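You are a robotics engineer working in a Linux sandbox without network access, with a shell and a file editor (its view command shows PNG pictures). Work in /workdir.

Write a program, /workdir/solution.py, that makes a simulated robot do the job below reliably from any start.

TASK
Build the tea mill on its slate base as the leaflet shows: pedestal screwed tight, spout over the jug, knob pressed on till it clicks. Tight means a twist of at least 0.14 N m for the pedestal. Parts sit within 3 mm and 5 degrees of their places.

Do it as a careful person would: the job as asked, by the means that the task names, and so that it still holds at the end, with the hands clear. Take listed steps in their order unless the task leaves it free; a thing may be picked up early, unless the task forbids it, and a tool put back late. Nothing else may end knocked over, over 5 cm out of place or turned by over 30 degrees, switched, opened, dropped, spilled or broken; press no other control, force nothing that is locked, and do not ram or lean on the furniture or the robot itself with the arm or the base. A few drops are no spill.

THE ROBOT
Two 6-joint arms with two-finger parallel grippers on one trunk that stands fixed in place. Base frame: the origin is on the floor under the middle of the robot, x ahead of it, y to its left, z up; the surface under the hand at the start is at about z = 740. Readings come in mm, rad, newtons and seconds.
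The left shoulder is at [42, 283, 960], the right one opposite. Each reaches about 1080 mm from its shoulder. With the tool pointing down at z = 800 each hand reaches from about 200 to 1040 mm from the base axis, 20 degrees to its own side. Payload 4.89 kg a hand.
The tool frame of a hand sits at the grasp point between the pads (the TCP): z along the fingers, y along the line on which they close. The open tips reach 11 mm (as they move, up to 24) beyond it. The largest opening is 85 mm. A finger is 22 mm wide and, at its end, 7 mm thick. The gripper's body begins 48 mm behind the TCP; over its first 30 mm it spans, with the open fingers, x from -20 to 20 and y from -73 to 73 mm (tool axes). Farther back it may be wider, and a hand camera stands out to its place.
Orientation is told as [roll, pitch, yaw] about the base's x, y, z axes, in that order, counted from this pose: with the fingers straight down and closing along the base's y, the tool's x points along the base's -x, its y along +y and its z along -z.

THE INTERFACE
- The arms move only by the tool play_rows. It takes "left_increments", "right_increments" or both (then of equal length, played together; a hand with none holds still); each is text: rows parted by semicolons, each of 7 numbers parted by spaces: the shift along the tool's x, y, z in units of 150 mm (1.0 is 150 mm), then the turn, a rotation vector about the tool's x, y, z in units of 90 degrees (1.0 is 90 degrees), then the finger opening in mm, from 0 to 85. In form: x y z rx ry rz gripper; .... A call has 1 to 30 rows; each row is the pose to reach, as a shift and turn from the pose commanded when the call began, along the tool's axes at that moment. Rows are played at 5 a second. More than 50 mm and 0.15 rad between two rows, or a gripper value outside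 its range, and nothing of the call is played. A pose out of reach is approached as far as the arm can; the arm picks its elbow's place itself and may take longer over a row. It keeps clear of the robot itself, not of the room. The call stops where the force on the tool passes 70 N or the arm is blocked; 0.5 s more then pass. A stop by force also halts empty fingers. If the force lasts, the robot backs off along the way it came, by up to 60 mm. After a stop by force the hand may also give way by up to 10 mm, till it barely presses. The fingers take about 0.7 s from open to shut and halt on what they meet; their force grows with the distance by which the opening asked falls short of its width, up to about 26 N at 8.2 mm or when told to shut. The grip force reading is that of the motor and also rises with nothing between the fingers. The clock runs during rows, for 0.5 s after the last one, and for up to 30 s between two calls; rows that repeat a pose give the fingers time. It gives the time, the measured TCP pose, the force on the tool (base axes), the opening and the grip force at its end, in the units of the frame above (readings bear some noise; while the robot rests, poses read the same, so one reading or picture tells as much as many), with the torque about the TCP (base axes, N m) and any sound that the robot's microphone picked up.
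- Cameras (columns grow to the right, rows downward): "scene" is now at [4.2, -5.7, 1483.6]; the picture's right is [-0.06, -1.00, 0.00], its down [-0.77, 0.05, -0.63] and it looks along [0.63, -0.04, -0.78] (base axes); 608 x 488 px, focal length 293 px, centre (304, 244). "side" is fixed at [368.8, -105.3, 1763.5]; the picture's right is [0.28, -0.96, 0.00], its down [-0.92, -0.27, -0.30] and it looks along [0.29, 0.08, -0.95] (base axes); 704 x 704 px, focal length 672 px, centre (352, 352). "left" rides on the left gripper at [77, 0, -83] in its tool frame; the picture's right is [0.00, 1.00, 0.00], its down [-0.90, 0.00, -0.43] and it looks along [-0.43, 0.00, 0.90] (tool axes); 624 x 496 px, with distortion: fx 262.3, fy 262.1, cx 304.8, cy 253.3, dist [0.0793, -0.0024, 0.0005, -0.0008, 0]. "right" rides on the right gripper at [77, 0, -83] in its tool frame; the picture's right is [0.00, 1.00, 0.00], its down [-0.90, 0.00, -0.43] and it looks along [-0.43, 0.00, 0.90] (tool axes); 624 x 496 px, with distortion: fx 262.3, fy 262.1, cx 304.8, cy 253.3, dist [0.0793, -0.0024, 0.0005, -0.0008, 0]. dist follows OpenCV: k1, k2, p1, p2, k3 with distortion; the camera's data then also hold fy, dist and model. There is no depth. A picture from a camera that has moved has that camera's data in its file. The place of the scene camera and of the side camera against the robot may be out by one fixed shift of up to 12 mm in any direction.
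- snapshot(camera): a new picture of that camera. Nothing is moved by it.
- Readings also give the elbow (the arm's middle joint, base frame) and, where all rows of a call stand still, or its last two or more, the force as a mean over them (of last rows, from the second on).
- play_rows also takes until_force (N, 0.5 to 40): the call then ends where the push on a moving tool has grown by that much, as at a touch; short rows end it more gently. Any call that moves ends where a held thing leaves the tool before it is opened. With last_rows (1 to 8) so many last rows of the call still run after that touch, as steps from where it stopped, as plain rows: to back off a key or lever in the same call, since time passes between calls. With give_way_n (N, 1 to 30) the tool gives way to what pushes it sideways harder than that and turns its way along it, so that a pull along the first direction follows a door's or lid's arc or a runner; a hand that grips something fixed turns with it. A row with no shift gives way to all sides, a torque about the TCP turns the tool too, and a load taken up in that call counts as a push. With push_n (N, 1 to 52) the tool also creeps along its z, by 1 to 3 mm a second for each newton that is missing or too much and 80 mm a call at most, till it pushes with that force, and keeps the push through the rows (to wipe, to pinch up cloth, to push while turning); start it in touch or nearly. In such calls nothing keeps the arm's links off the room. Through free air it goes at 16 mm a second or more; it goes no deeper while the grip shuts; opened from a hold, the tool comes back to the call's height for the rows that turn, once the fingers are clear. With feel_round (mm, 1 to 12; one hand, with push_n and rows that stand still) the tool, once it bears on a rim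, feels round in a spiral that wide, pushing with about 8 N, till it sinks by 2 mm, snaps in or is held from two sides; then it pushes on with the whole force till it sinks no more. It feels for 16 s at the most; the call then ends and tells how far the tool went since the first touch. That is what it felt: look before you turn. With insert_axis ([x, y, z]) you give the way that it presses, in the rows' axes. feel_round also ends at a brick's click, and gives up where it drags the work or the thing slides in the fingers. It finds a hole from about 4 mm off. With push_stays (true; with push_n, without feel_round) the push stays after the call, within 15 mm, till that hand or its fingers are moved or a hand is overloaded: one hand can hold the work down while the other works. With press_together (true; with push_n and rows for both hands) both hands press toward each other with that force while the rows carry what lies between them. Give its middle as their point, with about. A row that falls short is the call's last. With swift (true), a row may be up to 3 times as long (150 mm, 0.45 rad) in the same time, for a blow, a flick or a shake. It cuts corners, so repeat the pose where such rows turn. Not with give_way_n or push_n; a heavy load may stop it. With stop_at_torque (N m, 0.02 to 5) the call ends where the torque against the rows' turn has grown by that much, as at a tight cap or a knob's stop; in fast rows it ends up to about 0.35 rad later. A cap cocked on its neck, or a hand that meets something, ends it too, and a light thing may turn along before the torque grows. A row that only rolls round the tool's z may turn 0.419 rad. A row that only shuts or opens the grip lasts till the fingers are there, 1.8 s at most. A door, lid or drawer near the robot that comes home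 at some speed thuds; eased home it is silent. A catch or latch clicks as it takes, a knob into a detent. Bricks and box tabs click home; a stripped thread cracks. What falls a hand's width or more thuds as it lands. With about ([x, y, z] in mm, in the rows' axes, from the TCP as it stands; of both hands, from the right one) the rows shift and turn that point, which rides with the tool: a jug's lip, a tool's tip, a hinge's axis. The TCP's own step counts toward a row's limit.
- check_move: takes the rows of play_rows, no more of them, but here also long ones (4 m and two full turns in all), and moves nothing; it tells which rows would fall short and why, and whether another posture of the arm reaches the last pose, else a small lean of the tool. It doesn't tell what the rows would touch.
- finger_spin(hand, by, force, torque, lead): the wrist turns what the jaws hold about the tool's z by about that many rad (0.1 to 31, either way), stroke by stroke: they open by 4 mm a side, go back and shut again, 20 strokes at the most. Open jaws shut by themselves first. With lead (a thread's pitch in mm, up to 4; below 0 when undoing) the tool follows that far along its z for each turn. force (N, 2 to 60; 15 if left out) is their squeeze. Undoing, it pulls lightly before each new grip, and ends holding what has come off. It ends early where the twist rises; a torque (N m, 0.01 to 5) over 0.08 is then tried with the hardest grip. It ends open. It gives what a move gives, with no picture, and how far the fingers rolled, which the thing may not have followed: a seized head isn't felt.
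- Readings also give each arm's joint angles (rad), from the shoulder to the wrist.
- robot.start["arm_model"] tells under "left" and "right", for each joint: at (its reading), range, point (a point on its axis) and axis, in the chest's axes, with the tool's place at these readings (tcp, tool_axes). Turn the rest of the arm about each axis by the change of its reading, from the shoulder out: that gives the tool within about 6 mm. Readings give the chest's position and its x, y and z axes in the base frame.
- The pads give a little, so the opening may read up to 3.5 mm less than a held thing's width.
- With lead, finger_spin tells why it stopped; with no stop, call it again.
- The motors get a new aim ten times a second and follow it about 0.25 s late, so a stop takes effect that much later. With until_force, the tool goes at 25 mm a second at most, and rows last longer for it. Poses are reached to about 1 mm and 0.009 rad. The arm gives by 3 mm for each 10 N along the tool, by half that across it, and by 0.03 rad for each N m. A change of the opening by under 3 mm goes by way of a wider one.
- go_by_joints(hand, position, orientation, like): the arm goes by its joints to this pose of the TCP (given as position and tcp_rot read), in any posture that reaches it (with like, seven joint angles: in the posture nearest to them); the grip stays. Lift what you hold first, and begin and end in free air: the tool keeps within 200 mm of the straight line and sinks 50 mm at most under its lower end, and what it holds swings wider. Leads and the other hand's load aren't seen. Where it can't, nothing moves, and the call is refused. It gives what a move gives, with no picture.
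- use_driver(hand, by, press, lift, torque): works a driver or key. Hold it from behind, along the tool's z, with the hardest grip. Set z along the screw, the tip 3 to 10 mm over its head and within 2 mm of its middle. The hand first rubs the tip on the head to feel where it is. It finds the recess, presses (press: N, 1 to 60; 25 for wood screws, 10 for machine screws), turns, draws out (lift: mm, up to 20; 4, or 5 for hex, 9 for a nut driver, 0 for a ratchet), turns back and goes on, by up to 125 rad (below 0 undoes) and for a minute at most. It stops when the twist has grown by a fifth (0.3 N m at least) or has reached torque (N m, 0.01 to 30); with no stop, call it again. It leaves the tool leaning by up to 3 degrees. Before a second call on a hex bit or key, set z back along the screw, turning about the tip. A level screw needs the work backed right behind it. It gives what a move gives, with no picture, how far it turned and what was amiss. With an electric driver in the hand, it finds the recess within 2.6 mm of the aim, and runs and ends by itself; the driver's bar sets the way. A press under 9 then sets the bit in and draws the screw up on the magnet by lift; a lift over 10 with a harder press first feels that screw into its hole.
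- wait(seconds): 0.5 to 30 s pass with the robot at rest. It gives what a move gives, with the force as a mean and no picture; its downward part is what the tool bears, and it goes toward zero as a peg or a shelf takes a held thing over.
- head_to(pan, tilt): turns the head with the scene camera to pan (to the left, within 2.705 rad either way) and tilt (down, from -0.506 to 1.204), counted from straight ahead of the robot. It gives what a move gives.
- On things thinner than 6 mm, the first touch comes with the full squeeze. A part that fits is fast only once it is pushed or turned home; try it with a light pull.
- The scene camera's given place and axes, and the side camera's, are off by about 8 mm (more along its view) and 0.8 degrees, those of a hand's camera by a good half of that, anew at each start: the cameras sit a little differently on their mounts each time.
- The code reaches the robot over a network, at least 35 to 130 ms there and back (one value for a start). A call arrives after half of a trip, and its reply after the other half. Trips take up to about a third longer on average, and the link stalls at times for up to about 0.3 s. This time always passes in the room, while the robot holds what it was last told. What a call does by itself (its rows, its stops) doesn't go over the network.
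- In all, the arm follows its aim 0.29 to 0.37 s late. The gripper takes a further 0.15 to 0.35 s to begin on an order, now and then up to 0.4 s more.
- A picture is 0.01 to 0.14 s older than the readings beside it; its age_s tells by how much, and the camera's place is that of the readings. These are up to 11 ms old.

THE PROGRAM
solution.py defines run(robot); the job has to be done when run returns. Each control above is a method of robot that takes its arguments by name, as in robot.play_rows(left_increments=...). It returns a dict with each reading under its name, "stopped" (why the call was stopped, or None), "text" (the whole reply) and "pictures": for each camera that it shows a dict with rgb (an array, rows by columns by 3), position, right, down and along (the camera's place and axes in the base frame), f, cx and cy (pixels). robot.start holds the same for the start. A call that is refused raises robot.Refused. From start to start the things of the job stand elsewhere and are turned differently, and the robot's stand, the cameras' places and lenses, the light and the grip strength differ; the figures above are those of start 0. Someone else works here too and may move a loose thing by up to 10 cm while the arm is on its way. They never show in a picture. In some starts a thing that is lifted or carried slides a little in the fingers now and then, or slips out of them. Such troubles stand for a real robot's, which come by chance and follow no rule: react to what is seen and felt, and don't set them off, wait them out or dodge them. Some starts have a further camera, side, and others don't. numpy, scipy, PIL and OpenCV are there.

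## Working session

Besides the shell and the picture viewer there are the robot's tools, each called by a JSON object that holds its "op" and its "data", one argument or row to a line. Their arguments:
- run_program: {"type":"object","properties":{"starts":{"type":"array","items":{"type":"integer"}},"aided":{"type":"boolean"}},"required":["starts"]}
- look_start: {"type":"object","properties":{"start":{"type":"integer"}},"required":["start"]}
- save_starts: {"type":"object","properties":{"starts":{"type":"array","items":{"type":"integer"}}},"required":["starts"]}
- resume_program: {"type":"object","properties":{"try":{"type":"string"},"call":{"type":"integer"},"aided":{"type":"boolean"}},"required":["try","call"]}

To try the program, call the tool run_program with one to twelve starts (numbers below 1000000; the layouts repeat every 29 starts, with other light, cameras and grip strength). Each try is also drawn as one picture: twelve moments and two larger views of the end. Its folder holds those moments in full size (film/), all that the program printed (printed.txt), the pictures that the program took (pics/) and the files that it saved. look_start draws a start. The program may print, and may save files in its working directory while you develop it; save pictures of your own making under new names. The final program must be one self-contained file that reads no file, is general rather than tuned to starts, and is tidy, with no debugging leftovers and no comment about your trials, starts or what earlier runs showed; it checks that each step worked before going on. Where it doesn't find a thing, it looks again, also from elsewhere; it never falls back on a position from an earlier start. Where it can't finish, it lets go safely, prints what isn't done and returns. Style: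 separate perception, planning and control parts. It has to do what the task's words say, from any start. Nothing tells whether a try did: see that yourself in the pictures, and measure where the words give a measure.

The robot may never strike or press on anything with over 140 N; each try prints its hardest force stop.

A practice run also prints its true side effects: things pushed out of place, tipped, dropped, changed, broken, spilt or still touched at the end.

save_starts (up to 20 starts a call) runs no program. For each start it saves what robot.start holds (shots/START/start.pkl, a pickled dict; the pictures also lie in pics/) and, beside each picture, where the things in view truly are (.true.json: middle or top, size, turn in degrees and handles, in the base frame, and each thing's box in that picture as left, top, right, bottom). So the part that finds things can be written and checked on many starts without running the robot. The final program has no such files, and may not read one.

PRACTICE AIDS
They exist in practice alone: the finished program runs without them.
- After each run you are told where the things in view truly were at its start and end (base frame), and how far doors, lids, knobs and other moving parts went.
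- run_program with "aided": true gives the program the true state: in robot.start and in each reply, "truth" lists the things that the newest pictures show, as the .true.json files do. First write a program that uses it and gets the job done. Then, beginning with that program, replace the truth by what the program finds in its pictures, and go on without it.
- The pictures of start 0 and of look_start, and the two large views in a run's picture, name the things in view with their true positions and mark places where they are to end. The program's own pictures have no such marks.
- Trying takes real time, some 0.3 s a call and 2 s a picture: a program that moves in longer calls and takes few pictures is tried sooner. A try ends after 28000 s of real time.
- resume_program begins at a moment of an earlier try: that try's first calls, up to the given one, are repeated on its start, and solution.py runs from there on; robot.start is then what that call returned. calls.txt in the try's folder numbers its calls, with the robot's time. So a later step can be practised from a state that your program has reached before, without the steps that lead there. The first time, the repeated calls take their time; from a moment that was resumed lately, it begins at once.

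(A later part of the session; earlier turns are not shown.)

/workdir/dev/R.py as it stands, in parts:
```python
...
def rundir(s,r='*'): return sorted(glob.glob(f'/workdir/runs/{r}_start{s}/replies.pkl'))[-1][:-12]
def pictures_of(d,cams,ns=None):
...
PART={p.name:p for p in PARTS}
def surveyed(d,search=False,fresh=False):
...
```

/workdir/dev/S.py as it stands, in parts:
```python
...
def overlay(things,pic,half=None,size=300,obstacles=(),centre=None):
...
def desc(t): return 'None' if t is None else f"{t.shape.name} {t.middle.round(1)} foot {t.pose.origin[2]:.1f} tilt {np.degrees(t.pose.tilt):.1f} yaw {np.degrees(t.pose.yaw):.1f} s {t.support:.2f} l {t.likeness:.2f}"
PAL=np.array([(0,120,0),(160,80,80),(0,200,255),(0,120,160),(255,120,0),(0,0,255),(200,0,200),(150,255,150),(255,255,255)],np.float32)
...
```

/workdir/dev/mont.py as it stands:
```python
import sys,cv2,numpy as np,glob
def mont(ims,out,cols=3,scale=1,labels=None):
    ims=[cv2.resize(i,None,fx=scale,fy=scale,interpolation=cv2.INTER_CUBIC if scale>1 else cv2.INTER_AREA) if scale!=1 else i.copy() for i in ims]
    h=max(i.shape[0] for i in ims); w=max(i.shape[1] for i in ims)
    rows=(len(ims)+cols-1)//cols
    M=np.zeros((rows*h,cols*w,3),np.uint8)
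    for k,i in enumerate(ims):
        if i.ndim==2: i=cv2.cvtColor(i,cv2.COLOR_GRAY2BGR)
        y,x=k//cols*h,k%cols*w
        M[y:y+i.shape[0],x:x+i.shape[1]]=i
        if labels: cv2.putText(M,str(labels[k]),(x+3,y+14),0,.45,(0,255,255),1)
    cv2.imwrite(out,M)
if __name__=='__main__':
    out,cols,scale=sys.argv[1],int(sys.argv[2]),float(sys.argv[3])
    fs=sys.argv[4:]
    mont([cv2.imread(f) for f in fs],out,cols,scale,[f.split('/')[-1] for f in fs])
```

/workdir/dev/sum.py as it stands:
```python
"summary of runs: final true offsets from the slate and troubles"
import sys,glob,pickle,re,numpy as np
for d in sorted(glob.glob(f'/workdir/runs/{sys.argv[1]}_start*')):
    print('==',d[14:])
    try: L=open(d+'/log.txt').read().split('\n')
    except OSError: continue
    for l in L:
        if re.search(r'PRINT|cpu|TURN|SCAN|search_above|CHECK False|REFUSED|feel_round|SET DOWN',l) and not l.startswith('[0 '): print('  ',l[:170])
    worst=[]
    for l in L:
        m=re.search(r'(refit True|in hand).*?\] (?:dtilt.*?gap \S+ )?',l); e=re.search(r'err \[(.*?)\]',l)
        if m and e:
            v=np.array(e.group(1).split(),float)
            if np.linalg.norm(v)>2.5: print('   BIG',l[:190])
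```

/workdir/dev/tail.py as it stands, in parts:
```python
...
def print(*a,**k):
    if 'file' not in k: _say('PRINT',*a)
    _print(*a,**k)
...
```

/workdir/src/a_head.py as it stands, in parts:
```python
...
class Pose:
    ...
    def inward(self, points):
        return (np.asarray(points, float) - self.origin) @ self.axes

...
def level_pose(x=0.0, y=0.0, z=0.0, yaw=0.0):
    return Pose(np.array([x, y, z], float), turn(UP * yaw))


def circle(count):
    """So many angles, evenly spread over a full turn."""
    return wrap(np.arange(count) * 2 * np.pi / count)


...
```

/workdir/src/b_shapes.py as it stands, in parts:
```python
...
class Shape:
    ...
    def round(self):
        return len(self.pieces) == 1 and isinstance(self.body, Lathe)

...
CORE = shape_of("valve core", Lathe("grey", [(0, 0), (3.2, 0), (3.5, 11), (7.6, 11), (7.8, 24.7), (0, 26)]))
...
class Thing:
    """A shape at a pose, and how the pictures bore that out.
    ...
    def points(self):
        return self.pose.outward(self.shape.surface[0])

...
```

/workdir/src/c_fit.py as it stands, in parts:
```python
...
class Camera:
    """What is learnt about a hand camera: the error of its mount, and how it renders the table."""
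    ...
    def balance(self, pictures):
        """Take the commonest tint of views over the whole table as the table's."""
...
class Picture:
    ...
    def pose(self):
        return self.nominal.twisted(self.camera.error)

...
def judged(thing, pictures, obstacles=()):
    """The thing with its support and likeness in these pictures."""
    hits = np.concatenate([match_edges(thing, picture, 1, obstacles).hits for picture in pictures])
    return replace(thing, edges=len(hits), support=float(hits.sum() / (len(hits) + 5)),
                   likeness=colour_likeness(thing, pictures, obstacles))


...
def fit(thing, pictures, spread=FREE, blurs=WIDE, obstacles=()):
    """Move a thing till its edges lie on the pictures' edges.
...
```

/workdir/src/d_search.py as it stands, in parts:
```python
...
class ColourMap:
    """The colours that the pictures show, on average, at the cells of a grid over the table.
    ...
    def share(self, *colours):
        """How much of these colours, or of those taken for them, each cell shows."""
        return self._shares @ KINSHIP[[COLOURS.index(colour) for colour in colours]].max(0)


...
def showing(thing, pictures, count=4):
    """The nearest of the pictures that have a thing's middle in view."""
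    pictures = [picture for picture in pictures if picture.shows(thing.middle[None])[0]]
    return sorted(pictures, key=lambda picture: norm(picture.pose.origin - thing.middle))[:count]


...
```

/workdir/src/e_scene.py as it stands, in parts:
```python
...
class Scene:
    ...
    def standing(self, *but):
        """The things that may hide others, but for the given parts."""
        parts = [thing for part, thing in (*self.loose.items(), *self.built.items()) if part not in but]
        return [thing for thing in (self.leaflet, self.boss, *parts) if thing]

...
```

```bash
cd /workdir; python3 dev/sum.py 017; grep -n "HANDLE valve" -A60 runs/017_start108/log.txt | cut -c1-260 | head -120
```

```text
== 017_start100
   [61 166s] SET DOWN cup 2
   [449 1103s] PRINT The tea mill is built.
   [451 1115s] cpu 374 MB 331
   BIG [62 166s]   in hand [ 1.45  0.78 -1.11] dtilt 0.2 gap 47.5 cup [ 721.8 -365.9  806.8] foot 804.3 tilt 81.8 yaw -4.4 s 0.62 l 0.82 | err [1.8 0.1 1.8] tilt 81 yaw 104.0
== 017_start105
   [60 166s] SET DOWN jug
   [440 1066s] PRINT The tea mill is built.
   [442 1080s] cpu 425 MB 331
== 017_start106
   [69 188s] SET DOWN jug
   [94 244s] PRINT pedestal: it slipped out of the fingers
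   [140 459s] PRINT jug: it isn't where it was
   [263 728s] PRINT spout dish: it slipped out of the fingers
   [484 1220s] PRINT The tea mill is built.
   [485 1231s] cpu 447 MB 344
== 017_start108
   [50 157s] PRINT valve core: the arm didn't get there: stopped in row 30 (right hand): the force on the tool passed its limit at 70 N (the readings are from after the stop
   [57 212s] PRINT valve core: the arm didn't get there: stopped in row 4 (right hand): the force on the tool passed its limit at 70 N (the readings are from after the stop)
   [257 767s] PRINT valve core: the arm didn't get there: stopped in row 30 (right hand): the force on the tool passed its limit at 70 N (the readings are from after the sto
   [264 824s] PRINT valve core: the arm didn't get there: stopped in row 4 (right hand): the force on the tool passed its limit at 70 N (the readings are from after the stop
   [266 861s] PRINT valve core: the arm didn't get there: stopped in row 26 (right hand): the force on the tool passed its limit at 86 N (the readings are from after the sto
   [267 887s] PRINT valve core: the arm didn't get there: stopped in row 18 (right hand): the force on the tool passed its limit at 70 N (the readings are from after the sto
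   [267 887s] PRINT valve core: there is no clear way for the arm
   [267 887s] PRINT valve core: there is no clear way for the arm
   [271 922s] PRINT valve core: it isn't where it was
   [271 922s] PRINT The job isn't done: the valve core couldn't be brought into place.
   [272 929s] PRINT The hand couldn't be cleared: the arm didn't get there: it fell short.
   [272 929s] PRINT Not fitted: valve core, pot, strainer, lid, knob
   [272 929s] cpu 467 MB 335
== 017_start109
   [359 943s] PRINT The tea mill is built.
   [360 956s] cpu 351 MB 332
== 017_start95
   [369 940s] PRINT The tea mill is built.
   [370 950s] cpu 308 MB 331
== 017_start98
   [61 164s] SET DOWN jug
   [388 997s] PRINT The tea mill is built.
   [390 1011s] cpu 381 MB 332
== 017_start99
   [393 946s] PRINT The tea mill is built.
   [394 957s] cpu 332 MB 331
15:[45 96s] HANDLE valve core
16-[50 157s]     play_rows {} stopped in row 30 (right hand): the force on the tool passed its limit at 70 N (the readings are from after th [] [927.3, -460.6, 844.0] F [-3.4, 1.9, 2.3] gap 85.0
17-[50 157s] PRINT valve core: the arm didn't get there: stopped in row 30 (right hand): the force on the tool passed its limit at 70 N (the readings are from after the stop); the commanded pose is now the measured one
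18:[50 157s] HANDLE valve core
19-[57 212s]     play_rows {} stopped in row 4 (right hand): the force on the tool passed its limit at 70 N (the readings are from after the [] [924.3, -437.7, 852.6] F [-0.6, 0.3, 0.8] gap 84.9
20-[57 212s] PRINT valve core: the arm didn't get there: stopped in row 4 (right hand): the force on the tool passed its limit at 70 N (the readings are from after the stop); the commanded pose is now the measured one
21-[57 212s] HANDLE pedestal
22-[64 234s]   refit True pedestal [759.1 319.2 772.2] foot 740.2 tilt 0.0 yaw -0.0 s 0.82 l 0.88 | err [0.1 0.2 0.2] tilt 0 yaw -38.0
23-[66 237s]   refit True pedestal [758.9 319.1 772.2] foot 740.2 tilt 0.0 yaw -0.0 s 0.80 l 0.90 | err [-0.1  0.1  0.2] tilt 0 yaw -38.0
24-[74 249s]   held by left cost 0.02 gap 43.5 at [-0.37  0.   63.59] axis [ 0. -0. -1.]
25-[77 256s]   in hand [ 0.49  0.05 -0.01] dtilt 0.1 gap 43.5 pedestal [543.4  41.3 858.5] foot 826.5 tilt 0.4 yaw -29.9 s 0.77 l 0.91 | err [0.4 0.3 0.5] tilt 0 yaw -68.0
26-[77 256s]   slate True [529.55 -32.29 740.21] -90.85
27-[79 259s]   in hand [ 0.44  0.31 -0.02] dtilt 0.1 gap 43.5 pedestal [541.5  41.9 825.8] foot 793.8 tilt 0.3 yaw -29.8 s 0.76 l 0.91 | err [-0.5 -0.1  0.8] tilt 0 yaw -68.0
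28-[79 259s]   slate True [528.86 -32.18 740.21] -90.68
29-[80 262s]   aimed [542.35  42.9  823.77] off [ 0.05  0.2  15.53]
30-[81 264s]     play_rows {'until_force': 4.0} stopped in row 6 (left hand): the force on the tool changed by as much as was asked; the commanded pose now li [] [541.3, 43.0, 829.1] F [-0.4, 0.3, -3.0] gap 43.5
31-[82 265s]     play_rows {'push_n': 6}  [] [541.4, 43.0, 829.1] F [-2.5, 1.9, 3.0] gap 43.5
32-[82 265s]   FASTEN foot off [-0.76  0.08  5.32]
33-[83 309s]     finger_spin {'hand': 'left', 'by': 12, 'force': 20, 'torque': 0.2, 'lead': np.float64(1.25)}  ['fingers rolled: 12.008'] [541.6, 42.1, 826.9] F [-0.7, 0.7, 0.5] gap 64.9
34-[84 366s]     finger_spin {'hand': 'left', 'by': 12, 'force': 20, 'torque': 0.2, 'lead': np.float64(1.25)}  ['fingers rolled: 12.008'] [541.3, 43.0, 825.7] F [-0.1, -0.4, -0.1] gap 64.9
35-[85 381s]     finger_spin {'hand': 'left', 'by': 12, 'force': 20, 'torque': 0.2, 'lead': np.float64(1.25)} the twist at the wrist rose to the torque asked for ['fingers rolled: 0.681'] [541.3, 42.9, 825.8] F [0.5, 0.2, 0.1] gap 64.9
36-[89 389s]   slate True [528.94 -32.09 740.21] -90.41
37-[89 389s]   CHECK True [ 0.36 -0.18  0.04] pedestal [541.5  43.2 792. ] foot 760.0 tilt 0.0 yaw -90.7 s 0.74 l 0.98 | err [0.5 0.2 0. ] tilt 0 yaw -61.0
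38-[89 389s] HANDLE jug
39-[95 412s]   refit True jug [ 673.7 -229.8  776.2] foot 748.2 tilt 0.0 yaw -0.0 s 0.91 l 0.92 | err [-0.3  0.2  0.2] tilt 0 yaw -71.0
40-[97 415s]   refit True jug [ 673.7 -229.7  776.2] foot 748.2 tilt 0.0 yaw -0.0 s 0.90 l 0.92 | err [-0.3  0.3  0.2] tilt 0 yaw -71.0
41-[104 426s]   held by right cost 0.02 gap 55.4 at [ 0.03  0.   56.19] axis [ 0. -0. -1.]
42-[107 431s]   in hand [-0.41  0.24 -0.07] dtilt 0.2 gap 55.4 jug [541.2 -37.4 868.1] foot 840.2 tilt 0.6 yaw -14.9 s 0.85 l 0.95 | err [-0.8  0.6  0.1] tilt 0 yaw -85.0
43-[107 431s]   slate True [529.22 -31.56 740.21] -90.43
44-[109 434s]   in hand [-0.45 -0.11 -0.09] dtilt 0.3 gap 55.4 jug [541.5 -34.7 809.4] foot 781.5 tilt 0.3 yaw -14.9 s 0.84 l 0.88 | err [-0.5  0.3  0.4] tilt 0 yaw -85.0
45-[109 434s]   slate True [528.73 -31.57 740.21] -90.35
46-[114 442s]   aimed [540.99 -34.66 812.25] off [-0.79  0.56  6.55]
47-[115 443s]     play_rows {'until_force': 4.0} stopped in row 4 (right hand): the force on the tool changed by as much as was asked; the commanded pose now l [] [541.7, -35.0, 812.5] F [0.9, -0.5, 0.1] gap 55.4
48-[115 443s]   FASTEN foot off [ 0.61 -0.53  0.25]
49-[120 453s]   slate True [529.06 -31.69 740.21] -90.39
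50-[120 453s]   CHECK True [1.4  0.75 0.06] jug [542.2 -35.6 784.9] foot 757.0 tilt 0.1 yaw -14.9 s 0.95 l 0.93 | err [0.2 0.4 0.9] tilt 0 yaw -86.0
51-[120 453s] HANDLE cup 1
52-[125 472s]   refit True cup [ 647.5 -427.   758.2] foot 740.2 tilt 0.0 yaw 0.0 s 0.84 l 0.95 | err [0.5 0.  0.2] tilt 0 yaw 69.0
53-[127 476s]   refit True cup [ 647.5 -427.   758.2] foot 740.2 tilt 0.0 yaw 0.0 s 0.86 l 0.96 | err [0.5 0.  0.2] tilt 0 yaw 69.0
54-[134 487s]   held by right cost 0.06 gap 48.6 at [-0.13 -0.   42.29] axis [ 0.01  0.   -1.  ]
55-[137 493s]   in hand [-0.53  0.3  -0.03] dtilt 0.2 gap 48.6 cup [ 566.4 -121.6  857.5] foot 839.5 tilt 0.2 yaw 29.9 s 0.80 l 0.95 | err [ 0.4 -0.6  0.5] tilt 0 yaw 99.0
56-[137 493s]   slate True [528.57 -31.73 740.21] -90.42
57-[139 496s]   in hand [-0.06  0.14 -0.02] dtilt 0.1 gap 48.6 cup [ 565.2 -120.3  798.5] foot 780.6 tilt 0.3 yaw 29.9 s 0.82 l 0.94 | err [ 0.2 -0.3 -0.5] tilt 0 yaw 99.0
58-[139 496s]   slate True [528.92 -32.09 740.21] -90.47
59-[144 503s]   aimed [ 564.74 -120.08  798.45] off [-0.64  0.28  7.25]
60-[145 505s]     play_rows {'until_force': 4.0} stopped in row 4 (right hand): the force on the tool changed by as much as was asked; the commanded pose now l [] [564.0, -120.3, 798.5] F [0.1, 0.3, 0.4] gap 48.6
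61-[145 505s]   FASTEN foot off [-0.75 -0.04  0.05]
62-[151 516s]   slate True [528.78 -31.39 740.21] -90.39
63-[151 516s]   CHECK True [0.99 0.96 0.36] cup [ 564.3 -120.3  775.1] foot 757.2 tilt 0.4 yaw 29.9 s 0.91 l 0.91 | err [0.3 0.7 1.1] tilt 0 yaw 99.0
64-[151 516s] HANDLE cup 2
65-[156 535s]   refit True cup [652.4 -82.2 758.2] foot 740.2 tilt 0.0 yaw 0.0 s 0.87 l 0.92 | err [ 0.4 -0.2  0.2] tilt 0 yaw -92.0
66-[158 542s]   refit True cup [652.5 -82.1 758.2] foot 740.2 tilt 0.0 yaw 0.0 s 0.86 l 0.91 | err [ 0.5 -0.1  0.2] tilt 0 yaw -92.0
67-[164 552s]   held by right cost 0.05 gap 49.7 at [-0.11 -0.   42.39] axis [ 0.  0. -1.]
68-[167 558s]   in hand [-0.94  0.35 -0.06] dtilt 0.4 gap 49.7 cup [ 492.2 -118.9  844.2] foot 826.3 tilt 0.4 yaw 15.1 s 0.72 l 0.93 | err [ 1.2  0.1 -0.8] tilt 1 yaw -77.0
69-[167 558s]   slate True [529.22 -31.15 740.21] -90.31
70-[169 561s]   in hand [-0.11  0.03 -0.08] dtilt 0.5 gap 49.7 cup [ 491.5 -120.7  800.8] foot 782.8 tilt 0.6 yaw 15.1 s 0.77 l 0.87 | err [ 0.5  0.3 -0.2] tilt 1 yaw -77.0
71-[169 561s]   slate True [529.13 -31.16 740.21] -90.37
72-[174 568s]   aimed [ 491.17 -119.3   798.48] off [-0.97 -0.8   6.72]
73-[175 570s]     play_rows {'until_force': 4.0} stopped in row 4 (right hand): the force on the tool changed by as much as was asked; the commanded pose now l [] [490.4, -119.1, 801.4] F [1.1, 0.4, -0.9] gap 49.7
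74-[178 573s]   in hand [-0.27  0.21 -0.06] dtilt 0.1 gap 49.7 cup [ 492.2 -120.6  846.5] foot 828.6 tilt 0.2 yaw 15.1 s 0.77 l 0.93 | err [ 1.2  0.4 -0.5] tilt 2 yaw -77.0
75-[178 573s]   slate True [529.2  -31.42 740.21] -90.33
76-[180 576s]   in hand [ 0.04 -0.02 -0.05] dtilt 0.1 gap 49.7 cup [ 491.7 -120.3  800.3] foot 782.3 tilt 0.5 yaw 15.1 s 0.78 l 0.86 | err [1.7 0.7 0.3] tilt 1 yaw -77.0
77-[180 576s]   slate True [529.53 -31.24 740.21] -90.34
78-[185 583s]   aimed [ 491.47 -119.45  798.38] off [ 0.53 -0.55  6.82]
--
109:[251 718s] HANDLE valve core
110-[257 767s]     play_rows {} stopped in row 30 (right hand): the force on the tool passed its limit at 70 N (the readings are from after th [] [929.1, -462.0, 845.1] F [0.1, -0.3, 1.3] gap 82.2
111-[257 767s] PRINT valve core: the arm didn't get there: stopped in row 30 (right hand): the force on the tool passed its limit at 70 N (the readings are from after the stop); the commanded pose is now the measured one
112:[257 767s] HANDLE valve core
113-[264 824s]     play_rows {} stopped in row 4 (right hand): the force on the tool passed its limit at 70 N (the readings are from after the [] [923.1, -438.0, 851.5] F [-0.1, -0.4, 0.5] gap 85.2
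114-[264 824s] PRINT valve core: the arm didn't get there: stopped in row 4 (right hand): the force on the tool passed its limit at 70 N (the readings are from after the stop); the commanded pose is now the measured one
115:[264 824s] HANDLE valve core
116-[266 861s]     play_rows {} stopped in row 26 (right hand): the force on the tool passed its limit at 86 N (the readings are from after th [] [928.9, -471.2, 851.7] F [-4.7, -1.3, -2.5] gap 83.5
117-[266 861s] PRINT valve core: the arm didn't get there: stopped in row 26 (right hand): the force on the tool passed its limit at 86 N (the readings are from after the stop); the commanded pose is now the measured one
118:[266 861s] HANDLE valve core
119-[267 887s]     play_rows {} stopped in row 18 (right hand): the force on the tool passed its limit at 70 N (the readings are from after th [] [940.3, -268.9, 851.2] F [-9.0, -1.8, 2.7] gap 84.4
120-[267 887s] PRINT valve core: the arm didn't get there: stopped in row 18 (right hand): the force on the tool passed its limit at 70 N (the readings are from after the stop); the commanded pose is now the measured one
121:[267 887s] HANDLE valve core
122-[267 887s] PRINT valve core: there is no clear way for the arm
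123:[267 887s] HANDLE valve core
124-[267 887s] PRINT valve core: there is no clear way for the arm
125:[267 887s] HANDLE valve core
126-[271 922s]   refit False valve core [ 917.9 -298.7  737.9] foot 745.1 tilt 123.4 yaw 30.8 s 0.58 l 0.96 | err [ 284.9 -470.7  -23.1] tilt 0 yaw 2.0
127-[271 922s]   LOSE valve core [ 917.89 -298.73  737.95]
128-[271 922s] PRINT valve core: it isn't where it was
129-[271 922s] PRINT The job isn't done: the valve core couldn't be brought into place.
130-[272 929s] PRINT The hand couldn't be cleared: the arm didn't get there: it fell short.
131-[272 929s] PRINT Not fitted: valve core, pot, strainer, lid, knob
132-[272 929s] cpu 467 MB 335
```

View /workdir/runs/017_start108/film.png

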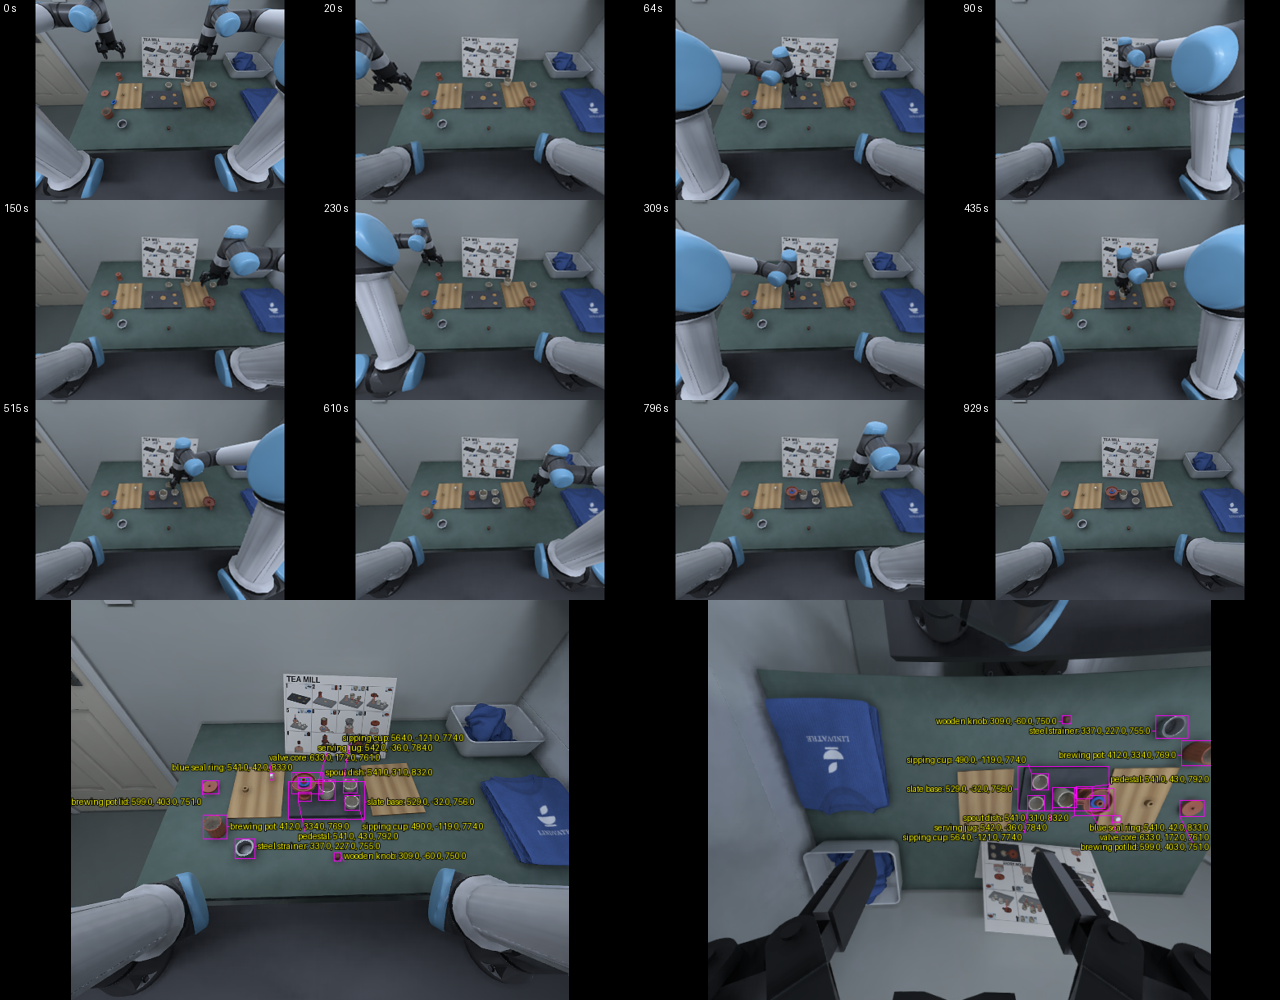

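```bash
cd /workdir; head -15 runs/017_start108/log.txt | cut -c1-250; cat dev/R.py; cat dev/S.py; ls runs/017_start108/pics | head -40; sed -n 190,290p src/b_shapes.py
```

```text
[0 0s] SCAN
[45 96s] table 740.21 boards 2 leaflet True slate base [531.2 -45.7 752.6] foot 740.2 tilt 0.0 yaw -90.6 s 0.41 l 0.87 | err [  2.2 -13.7  -3.4] tilt 0 yaw -91.0 [array([ 1.6 ,  2.46,  6.02,  1.61,  3.28, -3.99]), array([ -0.3 ,  -2.88,   1.92,  -2.5
[45 96s] search
      pedestal: pedestal [758.5 319.1 772.2] foot 740.2 tilt 0.0 yaw -0.0 s 0.79 l 0.91 | err [-0.5  0.1  0.2] tilt 0 yaw -38.0
      jug: jug [ 673.7 -230.   776.2] foot 748.2 tilt 0.0 yaw -0.0 s 0.93 l 0.90 | err [-0.3  0.   0.2] tilt 0 yaw -71.0
      cup 1: cup [ 647.7 -427.6  758.2] foot 740.2 tilt 0.0 yaw 0.0 s 0.85 l 0.94 | err [ 0.7 -0.6  0.2] tilt 0 yaw 69.0
      cup 2: cup [652.  -82.5 758.2] foot 740.2 tilt 0.0 yaw 0.0 s 0.84 l 0.91 | err [ 0.  -0.5  0.2] tilt 0 yaw -92.0
      spout dish: spout dish [ 491.7 -357.7  763.7] foot 748.2 tilt 0.0 yaw 178.5 s 0.79 l 0.97 | err [-0.3 -0.4  0.7] tilt 0 yaw 179.0
      seal ring: seal ring [514.6 318.5 751.5] foot 747.8 tilt 21.8 yaw -0.0 s 0.74 l 0.99 | err [-0.4  0.5  0.5] tilt 22 yaw 10.0
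      valve core: valve core [ 917.9 -298.7  737.9] foot 745.1 tilt 123.4 yaw 30.8 s 0.58 l 0.96 | err [ 284.9 -470.7  -23.1] tilt 0 yaw 2.0
      pot: pot [412.2 334.4 769. ] foot 740.2 tilt 0.0 yaw 0.0 s 0.83 l 0.83 | err [0.2 0.4 0. ] tilt 0 yaw -59.0
      strainer: strainer [336.9 227.5 755.6] foot 740.2 tilt 0.0 yaw -0.3 s 0.69 l 0.78 | err [-0.1  0.5  0.6] tilt 0 yaw 61.0
      lid: lid [598.4 403.1 751.2] foot 740.2 tilt 0.0 yaw -0.0 s 0.77 l 0.98 | err [-0.6  0.1  0.2] tilt 0 yaw 55.0
      knob: knob [308.6 -60.8 750.2] foot 740.2 tilt 0.0 yaw 0.0 s 0.78 l 0.67 | err [-0.4 -0.8  0.2] tilt 0 yaw 169.0
[45 96s] HANDLE valve core
"replay of recorded runs"
from S import *
import os
class Refused(Exception): pass
class End(BaseException): pass
class Fake:
    Refused=Refused
    def __init__(s,d,stop=None):
        s.d=d; s.start,s.log=pickle.load(open(d+'/replies.pkl','rb')); s.n=0; s.stop=stop
        fs=sorted((f for f in glob.glob(d+'/pics/*.png') if not os.path.basename(f).startswith('000_')),key=lambda f:int(os.path.basename(f).split('_')[0]))
        s.files=dict(zip([n for n,l in enumerate(s.log,1) if l[0]=='snapshot'],fs))
    def reply(s,n):
        name,k,r=s.log[n-1]
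        if isinstance(r,tuple): raise Refused(r[1])
        r=dict(r); r['pictures']={c:dict(p,rgb=cv2.imread(s.files[n])[...,::-1].copy()) for c,p in r['pictures'].items()}
        return r
    def __getattr__(s,name):
        def call(**k):
            if s.n==s.stop or s.n>=len(s.log): raise End
            s.n+=1
            assert s.log[s.n-1][0]==name,(s.n,name,s.log[s.n-1][0])
            return s.reply(s.n)
        return call
def rundir(s,r='*'): return sorted(glob.glob(f'/workdir/runs/{r}_start{s}/replies.pkl'))[-1][:-12]
def pictures_of(d,cams,ns=None):
    "pictures by call number"
    f=Fake(d); out={}; last={h:f.start for h in cams}
    for n,(name,k,r) in enumerate(f.log,1):
        if isinstance(r,tuple): continue
        if name=='snapshot':
            h=k['camera']
            if ns is None or n in ns:
                q=last[h]; a=q[h+'_tcp_rot']
                out[n]=Picture(f.reply(n)['pictures'][h],cams[h],Pose(np.array(q[h+'_position'],float),tool_axes(a[2],a[1],a[0])),q[h+'_finger_gap']); out[n].truth=r.get('truth')
        else:
            for h in cams: last[h]=r
    return out
_OBJ={k:v for k,v in globals().items() if isinstance(v,Shape)}; _OBJ.update({'part'+p.name:p for p in PARTS})
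_ID={id(v):k for k,v in _OBJ.items()}
class _P(pickle.Pickler):
    def persistent_id(s,o): return _ID.get(id(o))
class _U(pickle.Unpickler):
    def persistent_load(s,k): return _OBJ[k]
def save(o,f): _P(open(f,'wb')).dump(o)
def load(f): return _U(open(f,'rb')).load()
PART={p.name:p for p in PARTS}
def surveyed(d,search=False,fresh=False):
    "scene and cameras after the first survey of a run"
    f='/workdir/tmp/sv_'+os.path.basename(d)+'.pkl'
    if os.path.exists(f) and not fresh: return load(f)
    cams={'left':Camera(),'right':Camera()}; P=list(pictures_of(d,cams,range(52)).values()); sv=P[:12]
    for c in cams.values(): c.balance([p for p in sv if p.camera is c])
    sc=Scene(); sc.lay_out(sv); S=[(sc.slate,sv)]
    for v in (P[12:16],P[16:20]): S.append((find_slate(SLATE,v,square(sc.slate.middle,260),740.),v))
    sc.calibrate(list(cams.values()),S,sv); sc.map_table(sv)
    if search: sc.search(PARTS,sv)
    save((sc,cams),f); return sc,cams
"dev access to the source pieces"
import glob,pickle,sys,time,json
from mont import mont
for _f in sorted(glob.glob('/workdir/src/[a-z]_*.py')): exec(compile(open(_f).read(),_f,'exec'))
np.set_printoptions(precision=3,suppress=True,linewidth=200)
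gam=lambda x:(255*(x/255.)**.7).astype(np.uint8)
KEY={'pedestal':PEDESTAL,'serving jug':JUG,'sipping cup':CUP,'spout dish':DISH,'blue seal ring':RING,'valve core':CORE,'brewing pot':POT,'steel strainer':STRAINER,'brewing pot lid':LID,'wooden knob':KNOB}
def pic_of(l,cams):
    r=l[4]; gap=l[5] if len(l)>5 and np.isscalar(l[5]) else 85
    return Picture(l[2],cams[l[1]],Pose(np.array(l[3],float),tool_axes(r[2],r[1],r[0])),gap)
def true_slate(T):
    t=[t for t in T if t['name']=='slate base'][0]
    return Thing(SLATE,level_pose(t['centre'][0],t['centre'][1],740,np.radians(t['yaw'])))
def overlay(things,pic,half=None,size=300,obstacles=(),centre=None):
    pts=[visible_edges(t,pic,obstacles)[1] for t in things]
    q=np.concatenate(pts) if len(pts) else np.zeros((0,2))
    if len(q)==0: q=pic.size[None]/2
    c=(q.max(0)+q.min(0))/2 if centre is None else centre; half=half or (np.ptp(q,axis=0).max()*.6+5)
    s=size/(2*half); M=np.array([[-s,0,size/2+s*c[0]],[0,-s,size/2+s*c[1]]])
    im=gam(cv2.warpAffine(pic.rgb[...,::-1].copy(),M,(size,size),flags=cv2.INTER_CUBIC))
    for k,p in enumerate(pts):
        for u in p@M[:,:2].T+M[:,2]: cv2.circle(im,(int(u[0]*8),int(u[1]*8)),7,[(0,255,0),(0,255,255),(255,0,255)][k%3],-1,cv2.LINE_AA,3)
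    return im
def whole(things,pic,obstacles=()):
    im=gam(pic.rgb[...,::-1].copy())
    for k,t in enumerate(things):
        for u in visible_edges(t,pic,obstacles)[1]: cv2.circle(im,(int(u[0]*8),int(u[1]*8)),5,[(0,255,0),(0,255,255),(255,0,255)][k%3],-1,cv2.LINE_AA,3)
    return im
def desc(t): return 'None' if t is None else f"{t.shape.name} {t.middle.round(1)} foot {t.pose.origin[2]:.1f} tilt {np.degrees(t.pose.tilt):.1f} yaw {np.degrees(t.pose.yaw):.1f} s {t.support:.2f} l {t.likeness:.2f}"
PAL=np.array([(0,120,0),(160,80,80),(0,200,255),(0,120,160),(255,120,0),(0,0,255),(200,0,200),(150,255,150),(255,255,255)],np.float32)
def classes(p): return (p.colours@PAL).astype(np.uint8)
000_left.json
000_left.png
000_right.json
000_right.png
000_scene.json
000_scene.png
000_side.json
000_side.png
005_left.json
005_left.png
007_left.json
007_left.png
010_left.json
010_left.png
012_left.json
012_left.png
014_left.json
014_left.png
017_left.json
017_left.png
021_right.json
021_right.png
023_right.json
023_right.png
025_right.json
025_right.png
028_right.json
028_right.png
030_right.json
030_right.png
032_right.json
032_right.png
037_left.json
037_left.png
039_left.json
039_left.png
042_left.json
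042_left.png
044_left.json
044_left.png
BOARD = shape_of("board", Block("wood", (-95, -120, 0), (95, 120, BOARD_TOP), 6, opaque=False))
BOSS = shape_of("boss", Lathe("wood", [(5.5, 0), (11, 0), (11, 13), (5.5, 13)]))
LEAFLET = shape_of(
    "leaflet", (Block("grey", (0, -210, 0), (1.5, 210, 297), 12), Pose(axes=turn([0, 0.47, 0]))),
    Block("grey", (10, -205, 0), (193, 205, 1), 60))

PEDESTAL = shape_of("pedestal", Lathe("clay", [
    (0, 12), (4.2, 12), (4.2, 0), (23.8, 0), (24, 5), (17.7, 10), (17.6, 46), (21.7, 53), (21.9, 55.8),
    (7.7, 56), (7.8, 62.5), (0, 64)]))
JUG = shape_of("jug", Lathe("glaze", [
    (0, 0), (20, 0), (20, 5), (26.4, 11.7), (28, 55.9), (24.8, 55.9), (24, 13), (14, 7), (0, 7)]))
CUP = shape_of("cup", Lathe("glaze", [
    (0, 0), (13.2, 0), (13.2, 5), (20.3, 11), (23.8, 21.8), (25, 35.9), (21.9, 35.9), (21, 22), (17, 12),
    (10, 8), (0, 8)]))
DISH = shape_of("spout dish", Lathe("clay", [
    (0, 0), (24, 0), (40.9, 9.2), (41.8, 22.2), (38.5, 22.2), (38, 13), (9.8, 13), (8.7, 30.9), (5.1, 30.9),
    (5, 18), (0, 18)], creases=(5, 6)),
    Block("clay", (42, 5.5, 11), (62.6, 8.4, 21.6), 2), Block("clay", (42, -8.4, 11), (62.6, -5.5, 21.6), 2))
RING = shape_of("seal ring", Lathe("blue", [(10.8, 0.2), (19.4, 0.3), (19.9, 8), (10.5, 8)]))
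CORE = shape_of("valve core", Lathe("grey", [(0, 0), (3.2, 0), (3.5, 11), (7.6, 11), (7.8, 24.7), (0, 26)]))
POT = shape_of("pot", Lathe("clay", [
    (11.5, 0), (27, 0), (28.5, 3.8), (28.9, 57.6), (25.3, 57.6), (24.5, 8), (10.8, 6)],
    lining={4: "glaze", 5: "glaze"}))
STRAINER = shape_of("strainer", Lathe("grey", [
    (0, 0), (23.5, 0), (24, 22), (28.5, 21.8), (28.7, 30.8), (22.5, 30.8), (22, 2), (0, 2)]))
LID = shape_of("lid", Lathe("clay", [
    (0, 0), (20.8, 0), (21, 6), (28.5, 6), (28.8, 13.8), (4, 14), (3.8, 21.7), (0, 22)]))
KNOB = shape_of("knob", Lathe("brown", [
    (0, 9), (4.2, 9), (4.2, 0), (9.0, 0), (10.35, 14.5), (7.25, 20), (0, 20)]))


@dataclass(frozen=True, eq=False)
class Thing:
    """A shape at a pose, and how the pictures bore that out.

    Of its `edges` (points in view) the share `support` was seen, and of its
    surface the share `likeness` had the right colour.
    """
    shape: Shape
    pose: Pose
    edges: int = 0
    support: float = 0.0
    likeness: float = 0.0

    def at(self, pose):
        return replace(self, pose=pose)

    @property
    def quality(self):
        return self.support * self.likeness

    @property
    def evident(self):
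        """Whether a thing that was expected here shows; glare may have spoilt some of its colour."""
        return self.support * np.sqrt(self.likeness) > 0.42

    @cached_property
    def points(self):
        return self.pose.outward(self.shape.surface[0])

    @cached_property
    def middle(self):
        if isinstance(self.shape.body, Lathe):
            return self.pose.outward(UP * self.shape.body.height / 2)
        return self.points.mean(0)

    @cached_property
    def top(self):
        return float(self.points[:, 2].max())

    @cached_property
    def reach(self):
        return float(norm(self.points - self.middle).max())

    def hides(self, points, eye):
        return self.shape.hides(self.pose.inward(points), self.pose.inward(eye))


def joined(first, others):
    """One thing made of several, in the frame of the first."""
    pieces = [(piece, first.pose.inverse() @ thing.pose @ pose)
              for thing in (first, *others) for piece, pose in thing.shape.pieces]
    return Thing(Shape(first.shape.name, tuple(pieces)), first.pose)


@dataclass(frozen=True, eq=False)
class Part:
    """A part of the mill: where it goes and how it is taken."""
    name: str
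    shape: Shape
    base: object        # the part that it goes on; None for the slate
    seat: tuple         # the place of its foot in the frame of that base
    entry: float        # how far above its seat it begins to mate
    width: float        # where the fingers take it when it stands,
    tips: float         # with their tips this far above its foot
    waist: tuple        # height and width at which they take it when it lies
    fastening: str = ""


def leaflet_steps():
    """The parts in the order in which the leaflet fits them."""
```

```bash
cd /workdir; export OMP_NUM_THREADS=1; cat > dev/t30.py <<'E'
from R import *
d=rundir(108,'017'); sc,cams=surveyed(d,search=True)
P=list(pictures_of(d,cams,range(34)).values())
print(desc(sc.leaflet)); 
for p,t in sc.loose.items(): print(p.name,desc(t),t.edges)
core=sc.loose[PART['valve core']]
print('leaflet local',sc.leaflet.pose.inward(core.middle), 'lowest',core.points[:,2].min())
ims=[overlay([core],p,40,300,sc.standing(PART['valve core'])) for p in showing(core,P)]
true=Thing(CORE,level_pose(633,172,748))
ims+=[overlay([true],p,40,300) for p in showing(true,P)]
print(desc(judged(true,showing(true,P))), desc(fit(true,showing(true,P))))
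cv2.imwrite('tmp/a.png',mont(ims,4))
# clutter map
im=np.full((int(1520/2),int(920/2),3),255,np.uint8)
oc=sc._open_cells
for i,j in np.argwhere(oc): im[j*2:j*2+2,i*2:i*2+2]=(200,255,200)
for c in sc.clutter: cv2.circle(im,(int((c[0]-180)/2),int((c[1]+800)/2)),1,(0,0,255),-1)
for c in sc.leaflet.points: cv2.circle(im,(int((c[0]-180)/2),int((c[1]+800)/2)),1,(255,0,0),-1)
for c in [(927,-460),(924,-437),(940,-268)]: cv2.circle(im,(int((c[0]-180)/2),int((c[1]+800)/2)),4,(0,0,0),-1)
cv2.imwrite('tmp/b.png',im.transpose(1,0,2)[::-1,::-1])
E
python3 dev/t30.py
```

```text
leaflet [826.8 -86.6 867. ] foot 740.2 tilt 0.0 yaw -5.4 s 0.57 l 0.86
spout dish spout dish [ 491.7 -357.7  763.7] foot 748.2 tilt 0.0 yaw 178.5 s 0.79 l 0.97 1297
pot pot [412.2 334.4 769. ] foot 740.2 tilt 0.0 yaw 0.0 s 0.83 l 0.83 506
jug jug [ 673.7 -230.   776.2] foot 748.2 tilt 0.0 yaw -0.0 s 0.93 l 0.90 514
strainer strainer [336.9 227.5 755.6] foot 740.2 tilt 0.0 yaw -0.3 s 0.69 l 0.78 263
pedestal pedestal [758.5 319.1 772.2] foot 740.2 tilt 0.0 yaw -0.0 s 0.79 l 0.91 484
cup 1 cup [ 647.7 -427.6  758.2] foot 740.2 tilt 0.0 yaw 0.0 s 0.85 l 0.94 425
cup 2 cup [652.  -82.5 758.2] foot 740.2 tilt 0.0 yaw 0.0 s 0.84 l 0.91 454
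lid lid [598.4 403.1 751.2] foot 740.2 tilt 0.0 yaw -0.0 s 0.77 l 0.98 389
seal ring seal ring [514.6 318.5 751.5] foot 747.8 tilt 21.8 yaw -0.0 s 0.74 l 0.99 325
knob knob [308.6 -60.8 750.2] foot 740.2 tilt 0.0 yaw 0.0 s 0.78 l 0.67 82
valve core valve core [ 917.9 -298.7  737.9] foot 745.1 tilt 123.4 yaw 30.8 s 0.58 l 0.96 74
leaflet local [ 180.091 -202.557   -2.261] lowest 725.5722382983577
valve core [633. 172. 761.] foot 748.0 tilt 0.0 yaw 0.0 s 0.72 l 0.66 valve core [632.8 171.7 761.4] foot 748.4 tilt 3.6 yaw 0.0 s 0.75 l 0.66Traceback (most recent call last):
  File "/workdir/dev/t30.py", line 12, in <module>
    cv2.imwrite('tmp/a.png',mont(ims,4))
                            ~~~~^^^^^^^
  File "/workdir/dev/mont.py", line 12, in mont
    cv2.imwrite(out,M)
    ~~~~~~~~~~~^^^^^^^
cv2.error: OpenCV(4.12.0) :-1: error: (-5:Bad argument) in function 'imwrite'
> Overload resolution failed:
>  - Expected 'filename' to be a str or path-like object
>  - Expected 'filename' to be a str or path-like object
```

```bash
cd /workdir; export OMP_NUM_THREADS=1; cat dev/mont.py; sed -i "s|cv2.imwrite('tmp/a.png',mont(ims,4))|mont(ims,'tmp/a.png',4)|" dev/t30.py; python3 dev/t30.py | tail -1
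```

```text
import sys,cv2,numpy as np,glob
def mont(ims,out,cols=3,scale=1,labels=None):
    ims=[cv2.resize(i,None,fx=scale,fy=scale,interpolation=cv2.INTER_CUBIC if scale>1 else cv2.INTER_AREA) if scale!=1 else i.copy() for i in ims]
    h=max(i.shape[0] for i in ims); w=max(i.shape[1] for i in ims)
    rows=(len(ims)+cols-1)//cols
    M=np.zeros((rows*h,cols*w,3),np.uint8)
    for k,i in enumerate(ims):
        if i.ndim==2: i=cv2.cvtColor(i,cv2.COLOR_GRAY2BGR)
        y,x=k//cols*h,k%cols*w
        M[y:y+i.shape[0],x:x+i.shape[1]]=i
        if labels: cv2.putText(M,str(labels[k]),(x+3,y+14),0,.45,(0,255,255),1)
    cv2.imwrite(out,M)
if __name__=='__main__':
    out,cols,scale=sys.argv[1],int(sys.argv[2]),float(sys.argv[3])
    fs=sys.argv[4:]
    mont([cv2.imread(f) for f in fs],out,cols,scale,[f.split('/')[-1] for f in fs])
valve core [633. 172. 761.] foot 748.0 tilt 0.0 yaw 0.0 s 0.72 l 0.66 valve core [632.8 171.7 761.4] foot 748.4 tilt 3.6 yaw 0.0 s 0.75 l 0.66
```

View /workdir/tmp/a.png

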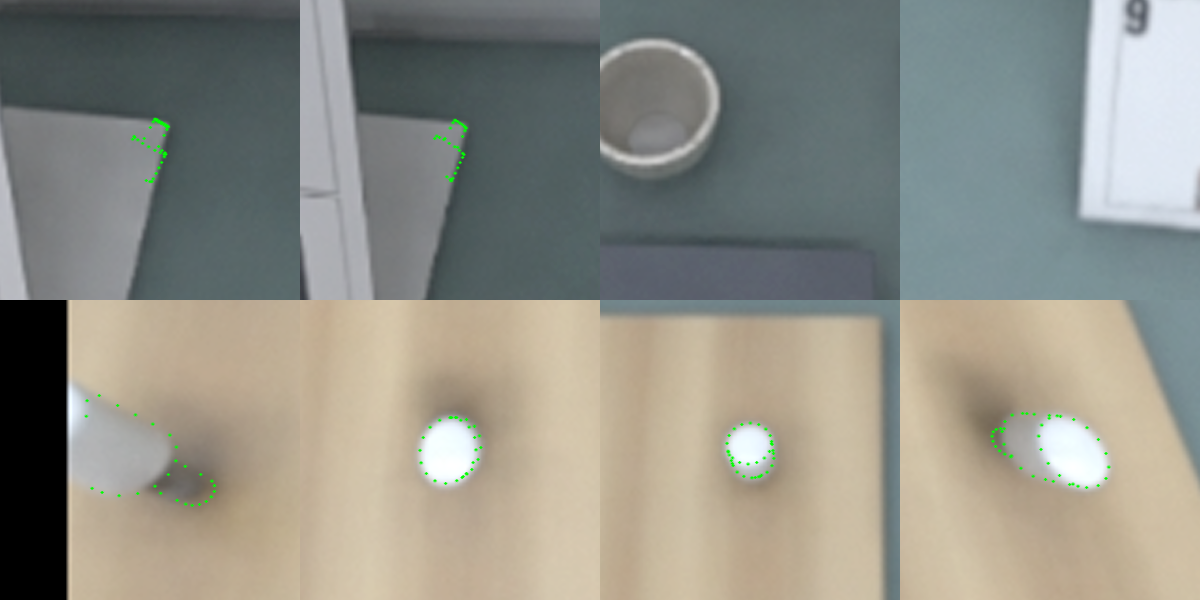

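View /workdir/tmp/b.png

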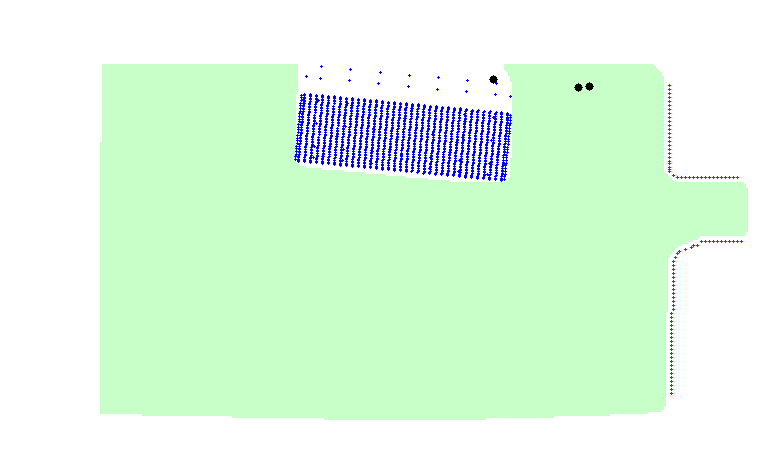

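```bash
cd /workdir; export OMP_NUM_THREADS=1; grep -L "leaflet True" runs/*/log.txt; ls runs/*/replies.pkl | wc -l; cat > dev/t31.py <<'E'
from R import *
ims=[];labs=[]
for f in sorted(glob.glob('/workdir/runs/01[3-7]*/replies.pkl')):
    d=f[:-12]
    cams={'left':Camera(),'right':Camera()}; P=list(pictures_of(d,cams,range(34)).values())[:12]
    if len(P)<12: continue
    for c in cams.values(): c.balance([p for p in P if p.camera is c])
    seen=ColourMap(P,(np.array([100.,-1100.]),np.array([1200.,800.])),lambda c:740.)
    bare=ndimage.binary_opening(seen.share("table")[0]>0.7,iterations=4)
    r=cv2.minAreaRect(seen.cells[bare].astype(np.float32)); b=cv2.boxPoints(r)
    far=[seen.cells[:,j,0][bare[:,j]].max() if bare[:,j].any() else 0 for j in [np.argmin(abs(seen.cells[0,:,1]-y)) for y in (480,400,-420,-500)]]
    print(os.path.basename(d),np.round(r[2],1),b.min(0).round(),b.max(0).round(),far)
    ims.append((seen._shares[0]@PAL).astype(np.uint8)[::-1,::-1].copy()); labs.append(os.path.basename(d))
mont(ims[-24:],'tmp/a.png',4,0.7,labs[-24:])
E
python3 dev/t31.py
```

```text
runs/011_start31/log.txt
runs/011_start36/log.txt
34
013_start59 90.0 [ 240. -896.] [992. 392.] [0, 0, np.float64(932.0), np.float64(992.0)]
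013_start60 0.0 [ 244. -816.] [1040.  636.] [np.float64(1036.0), np.float64(1016.0), np.float64(1040.0), np.float64(1032.0)]
013_start61 89.2 [ 221. -900.] [1001.  503.] [np.float64(988.0), np.float64(996.0), np.float64(984.0), np.float64(984.0)]
013_start62 90.0 [ 304. -856.] [1092.  584.] [np.float64(1088.0), np.float64(1044.0), np.float64(1088.0), np.float64(1088.0)]
013_start63 89.5 [ 230. -827.] [1041.  647.] [np.float64(1036.0), np.float64(1024.0), np.float64(1032.0), np.float64(1032.0)]
013_start64 90.0 [ 240. -824.] [1000.  648.] [np.float64(1000.0), np.float64(1000.0), np.float64(996.0), np.float64(996.0)]
013_start65 89.7 [ 234. -830.] [1001.  636.] [np.float64(988.0), np.float64(988.0), np.float64(992.0), np.float64(992.0)]
013_start67 89.8 [ 236. -825.] [1049.  653.] [np.float64(1044.0), np.float64(1032.0), np.float64(1040.0), np.float64(1044.0)]
015_start20 90.0 [ 240. -820.] [1000.  636.] [np.float64(932.0), np.float64(988.0), np.float64(1000.0), np.float64(996.0)]
015_start59 90.0 [ 240. -896.] [992. 388.] [0, 0, np.float64(932.0), np.float64(992.0)]
015_start60 90.0 [ 244. -816.] [1040.  636.] [np.float64(1036.0), np.float64(1016.0), np.float64(1040.0), np.float64(1036.0)]
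015_start61 89.1 [ 222. -896.] [1001.  503.] [np.float64(992.0), np.float64(996.0), np.float64(984.0), np.float64(980.0)]
015_start65 0.2 [ 235. -830.] [997. 639.] [np.float64(988.0), np.float64(988.0), np.float64(992.0), np.float64(992.0)]
015_start67 90.0 [ 244. -824.] [1048.  648.] [np.float64(1044.0), np.float64(1028.0), np.float64(1044.0), np.float64(1040.0)]
016_start100 0.4 [ 238. -911.] [1050.  545.] [np.float64(1040.0), np.float64(1040.0), np.float64(1044.0), np.float64(1040.0)]
016_start101 89.3 [ 238. -824.] [1047.  633.] [np.float64(1040.0), np.float64(1020.0), np.float64(1032.0), np.float64(1028.0)]
016_start102 0.3 [ 235. -838.] [998. 647.] [np.float64(984.0), np.float64(936.0), np.float64(996.0), np.float64(996.0)]
016_start103 90.0 [ 248. -900.] [1044.  536.] [np.float64(1040.0), np.float64(1040.0), np.float64(1044.0), np.float64(1040.0)]
016_start104 90.0 [ 240. -892.] [1000.  536.] [np.float64(1000.0), np.float64(1000.0), np.float64(984.0), np.float64(980.0)]
016_start96 89.7 [ 238. -814.] [1050.  641.] [np.float64(1048.0), np.float64(1024.0), np.float64(1036.0), np.float64(1036.0)]
016_start97 90.0 [ 292. -876.] [1088.  492.] [np.float64(1076.0), np.float64(1084.0), np.float64(1084.0), np.float64(1084.0)]
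016_start98 90.0 [ 240. -864.] [988. 588.] [np.float64(976.0), np.float64(976.0), np.float64(988.0), np.float64(988.0)]
017_start100 90.0 [ 244. -908.] [1044.  540.] [np.float64(1040.0), np.float64(1040.0), np.float64(1044.0), np.float64(1040.0)]
017_start105 0.3 [ 233. -834.] [990. 639.] [np.float64(980.0), np.float64(968.0), np.float64(936.0), np.float64(988.0)]
017_start106 90.0 [ 236. -892.] [988. 540.] [np.float64(988.0), np.float64(952.0), np.float64(952.0), np.float64(984.0)]
017_start108 90.0 [ 236. -888.] [996. 540.] [np.float64(992.0), np.float64(992.0), np.float64(980.0), np.float64(992.0)]
017_start109 90.0 [ 240. -820.] [996. 636.] [np.float64(996.0), np.float64(996.0), np.float64(988.0), np.float64(992.0)]
017_start95 89.8 [ 242. -901.] [1056.  550.] [np.float64(1052.0), np.float64(1044.0), np.float64(1048.0), np.float64(1048.0)]
017_start98 0.7 [ 227. -869.] [994. 596.] [np.float64(976.0), np.float64(976.0), np.float64(988.0), np.float64(988.0)]
017_start99 90.0 [ 236. -868.] [992. 600.] [np.float64(988.0), np.float64(984.0), np.float64(988.0), np.float64(988.0)]
```

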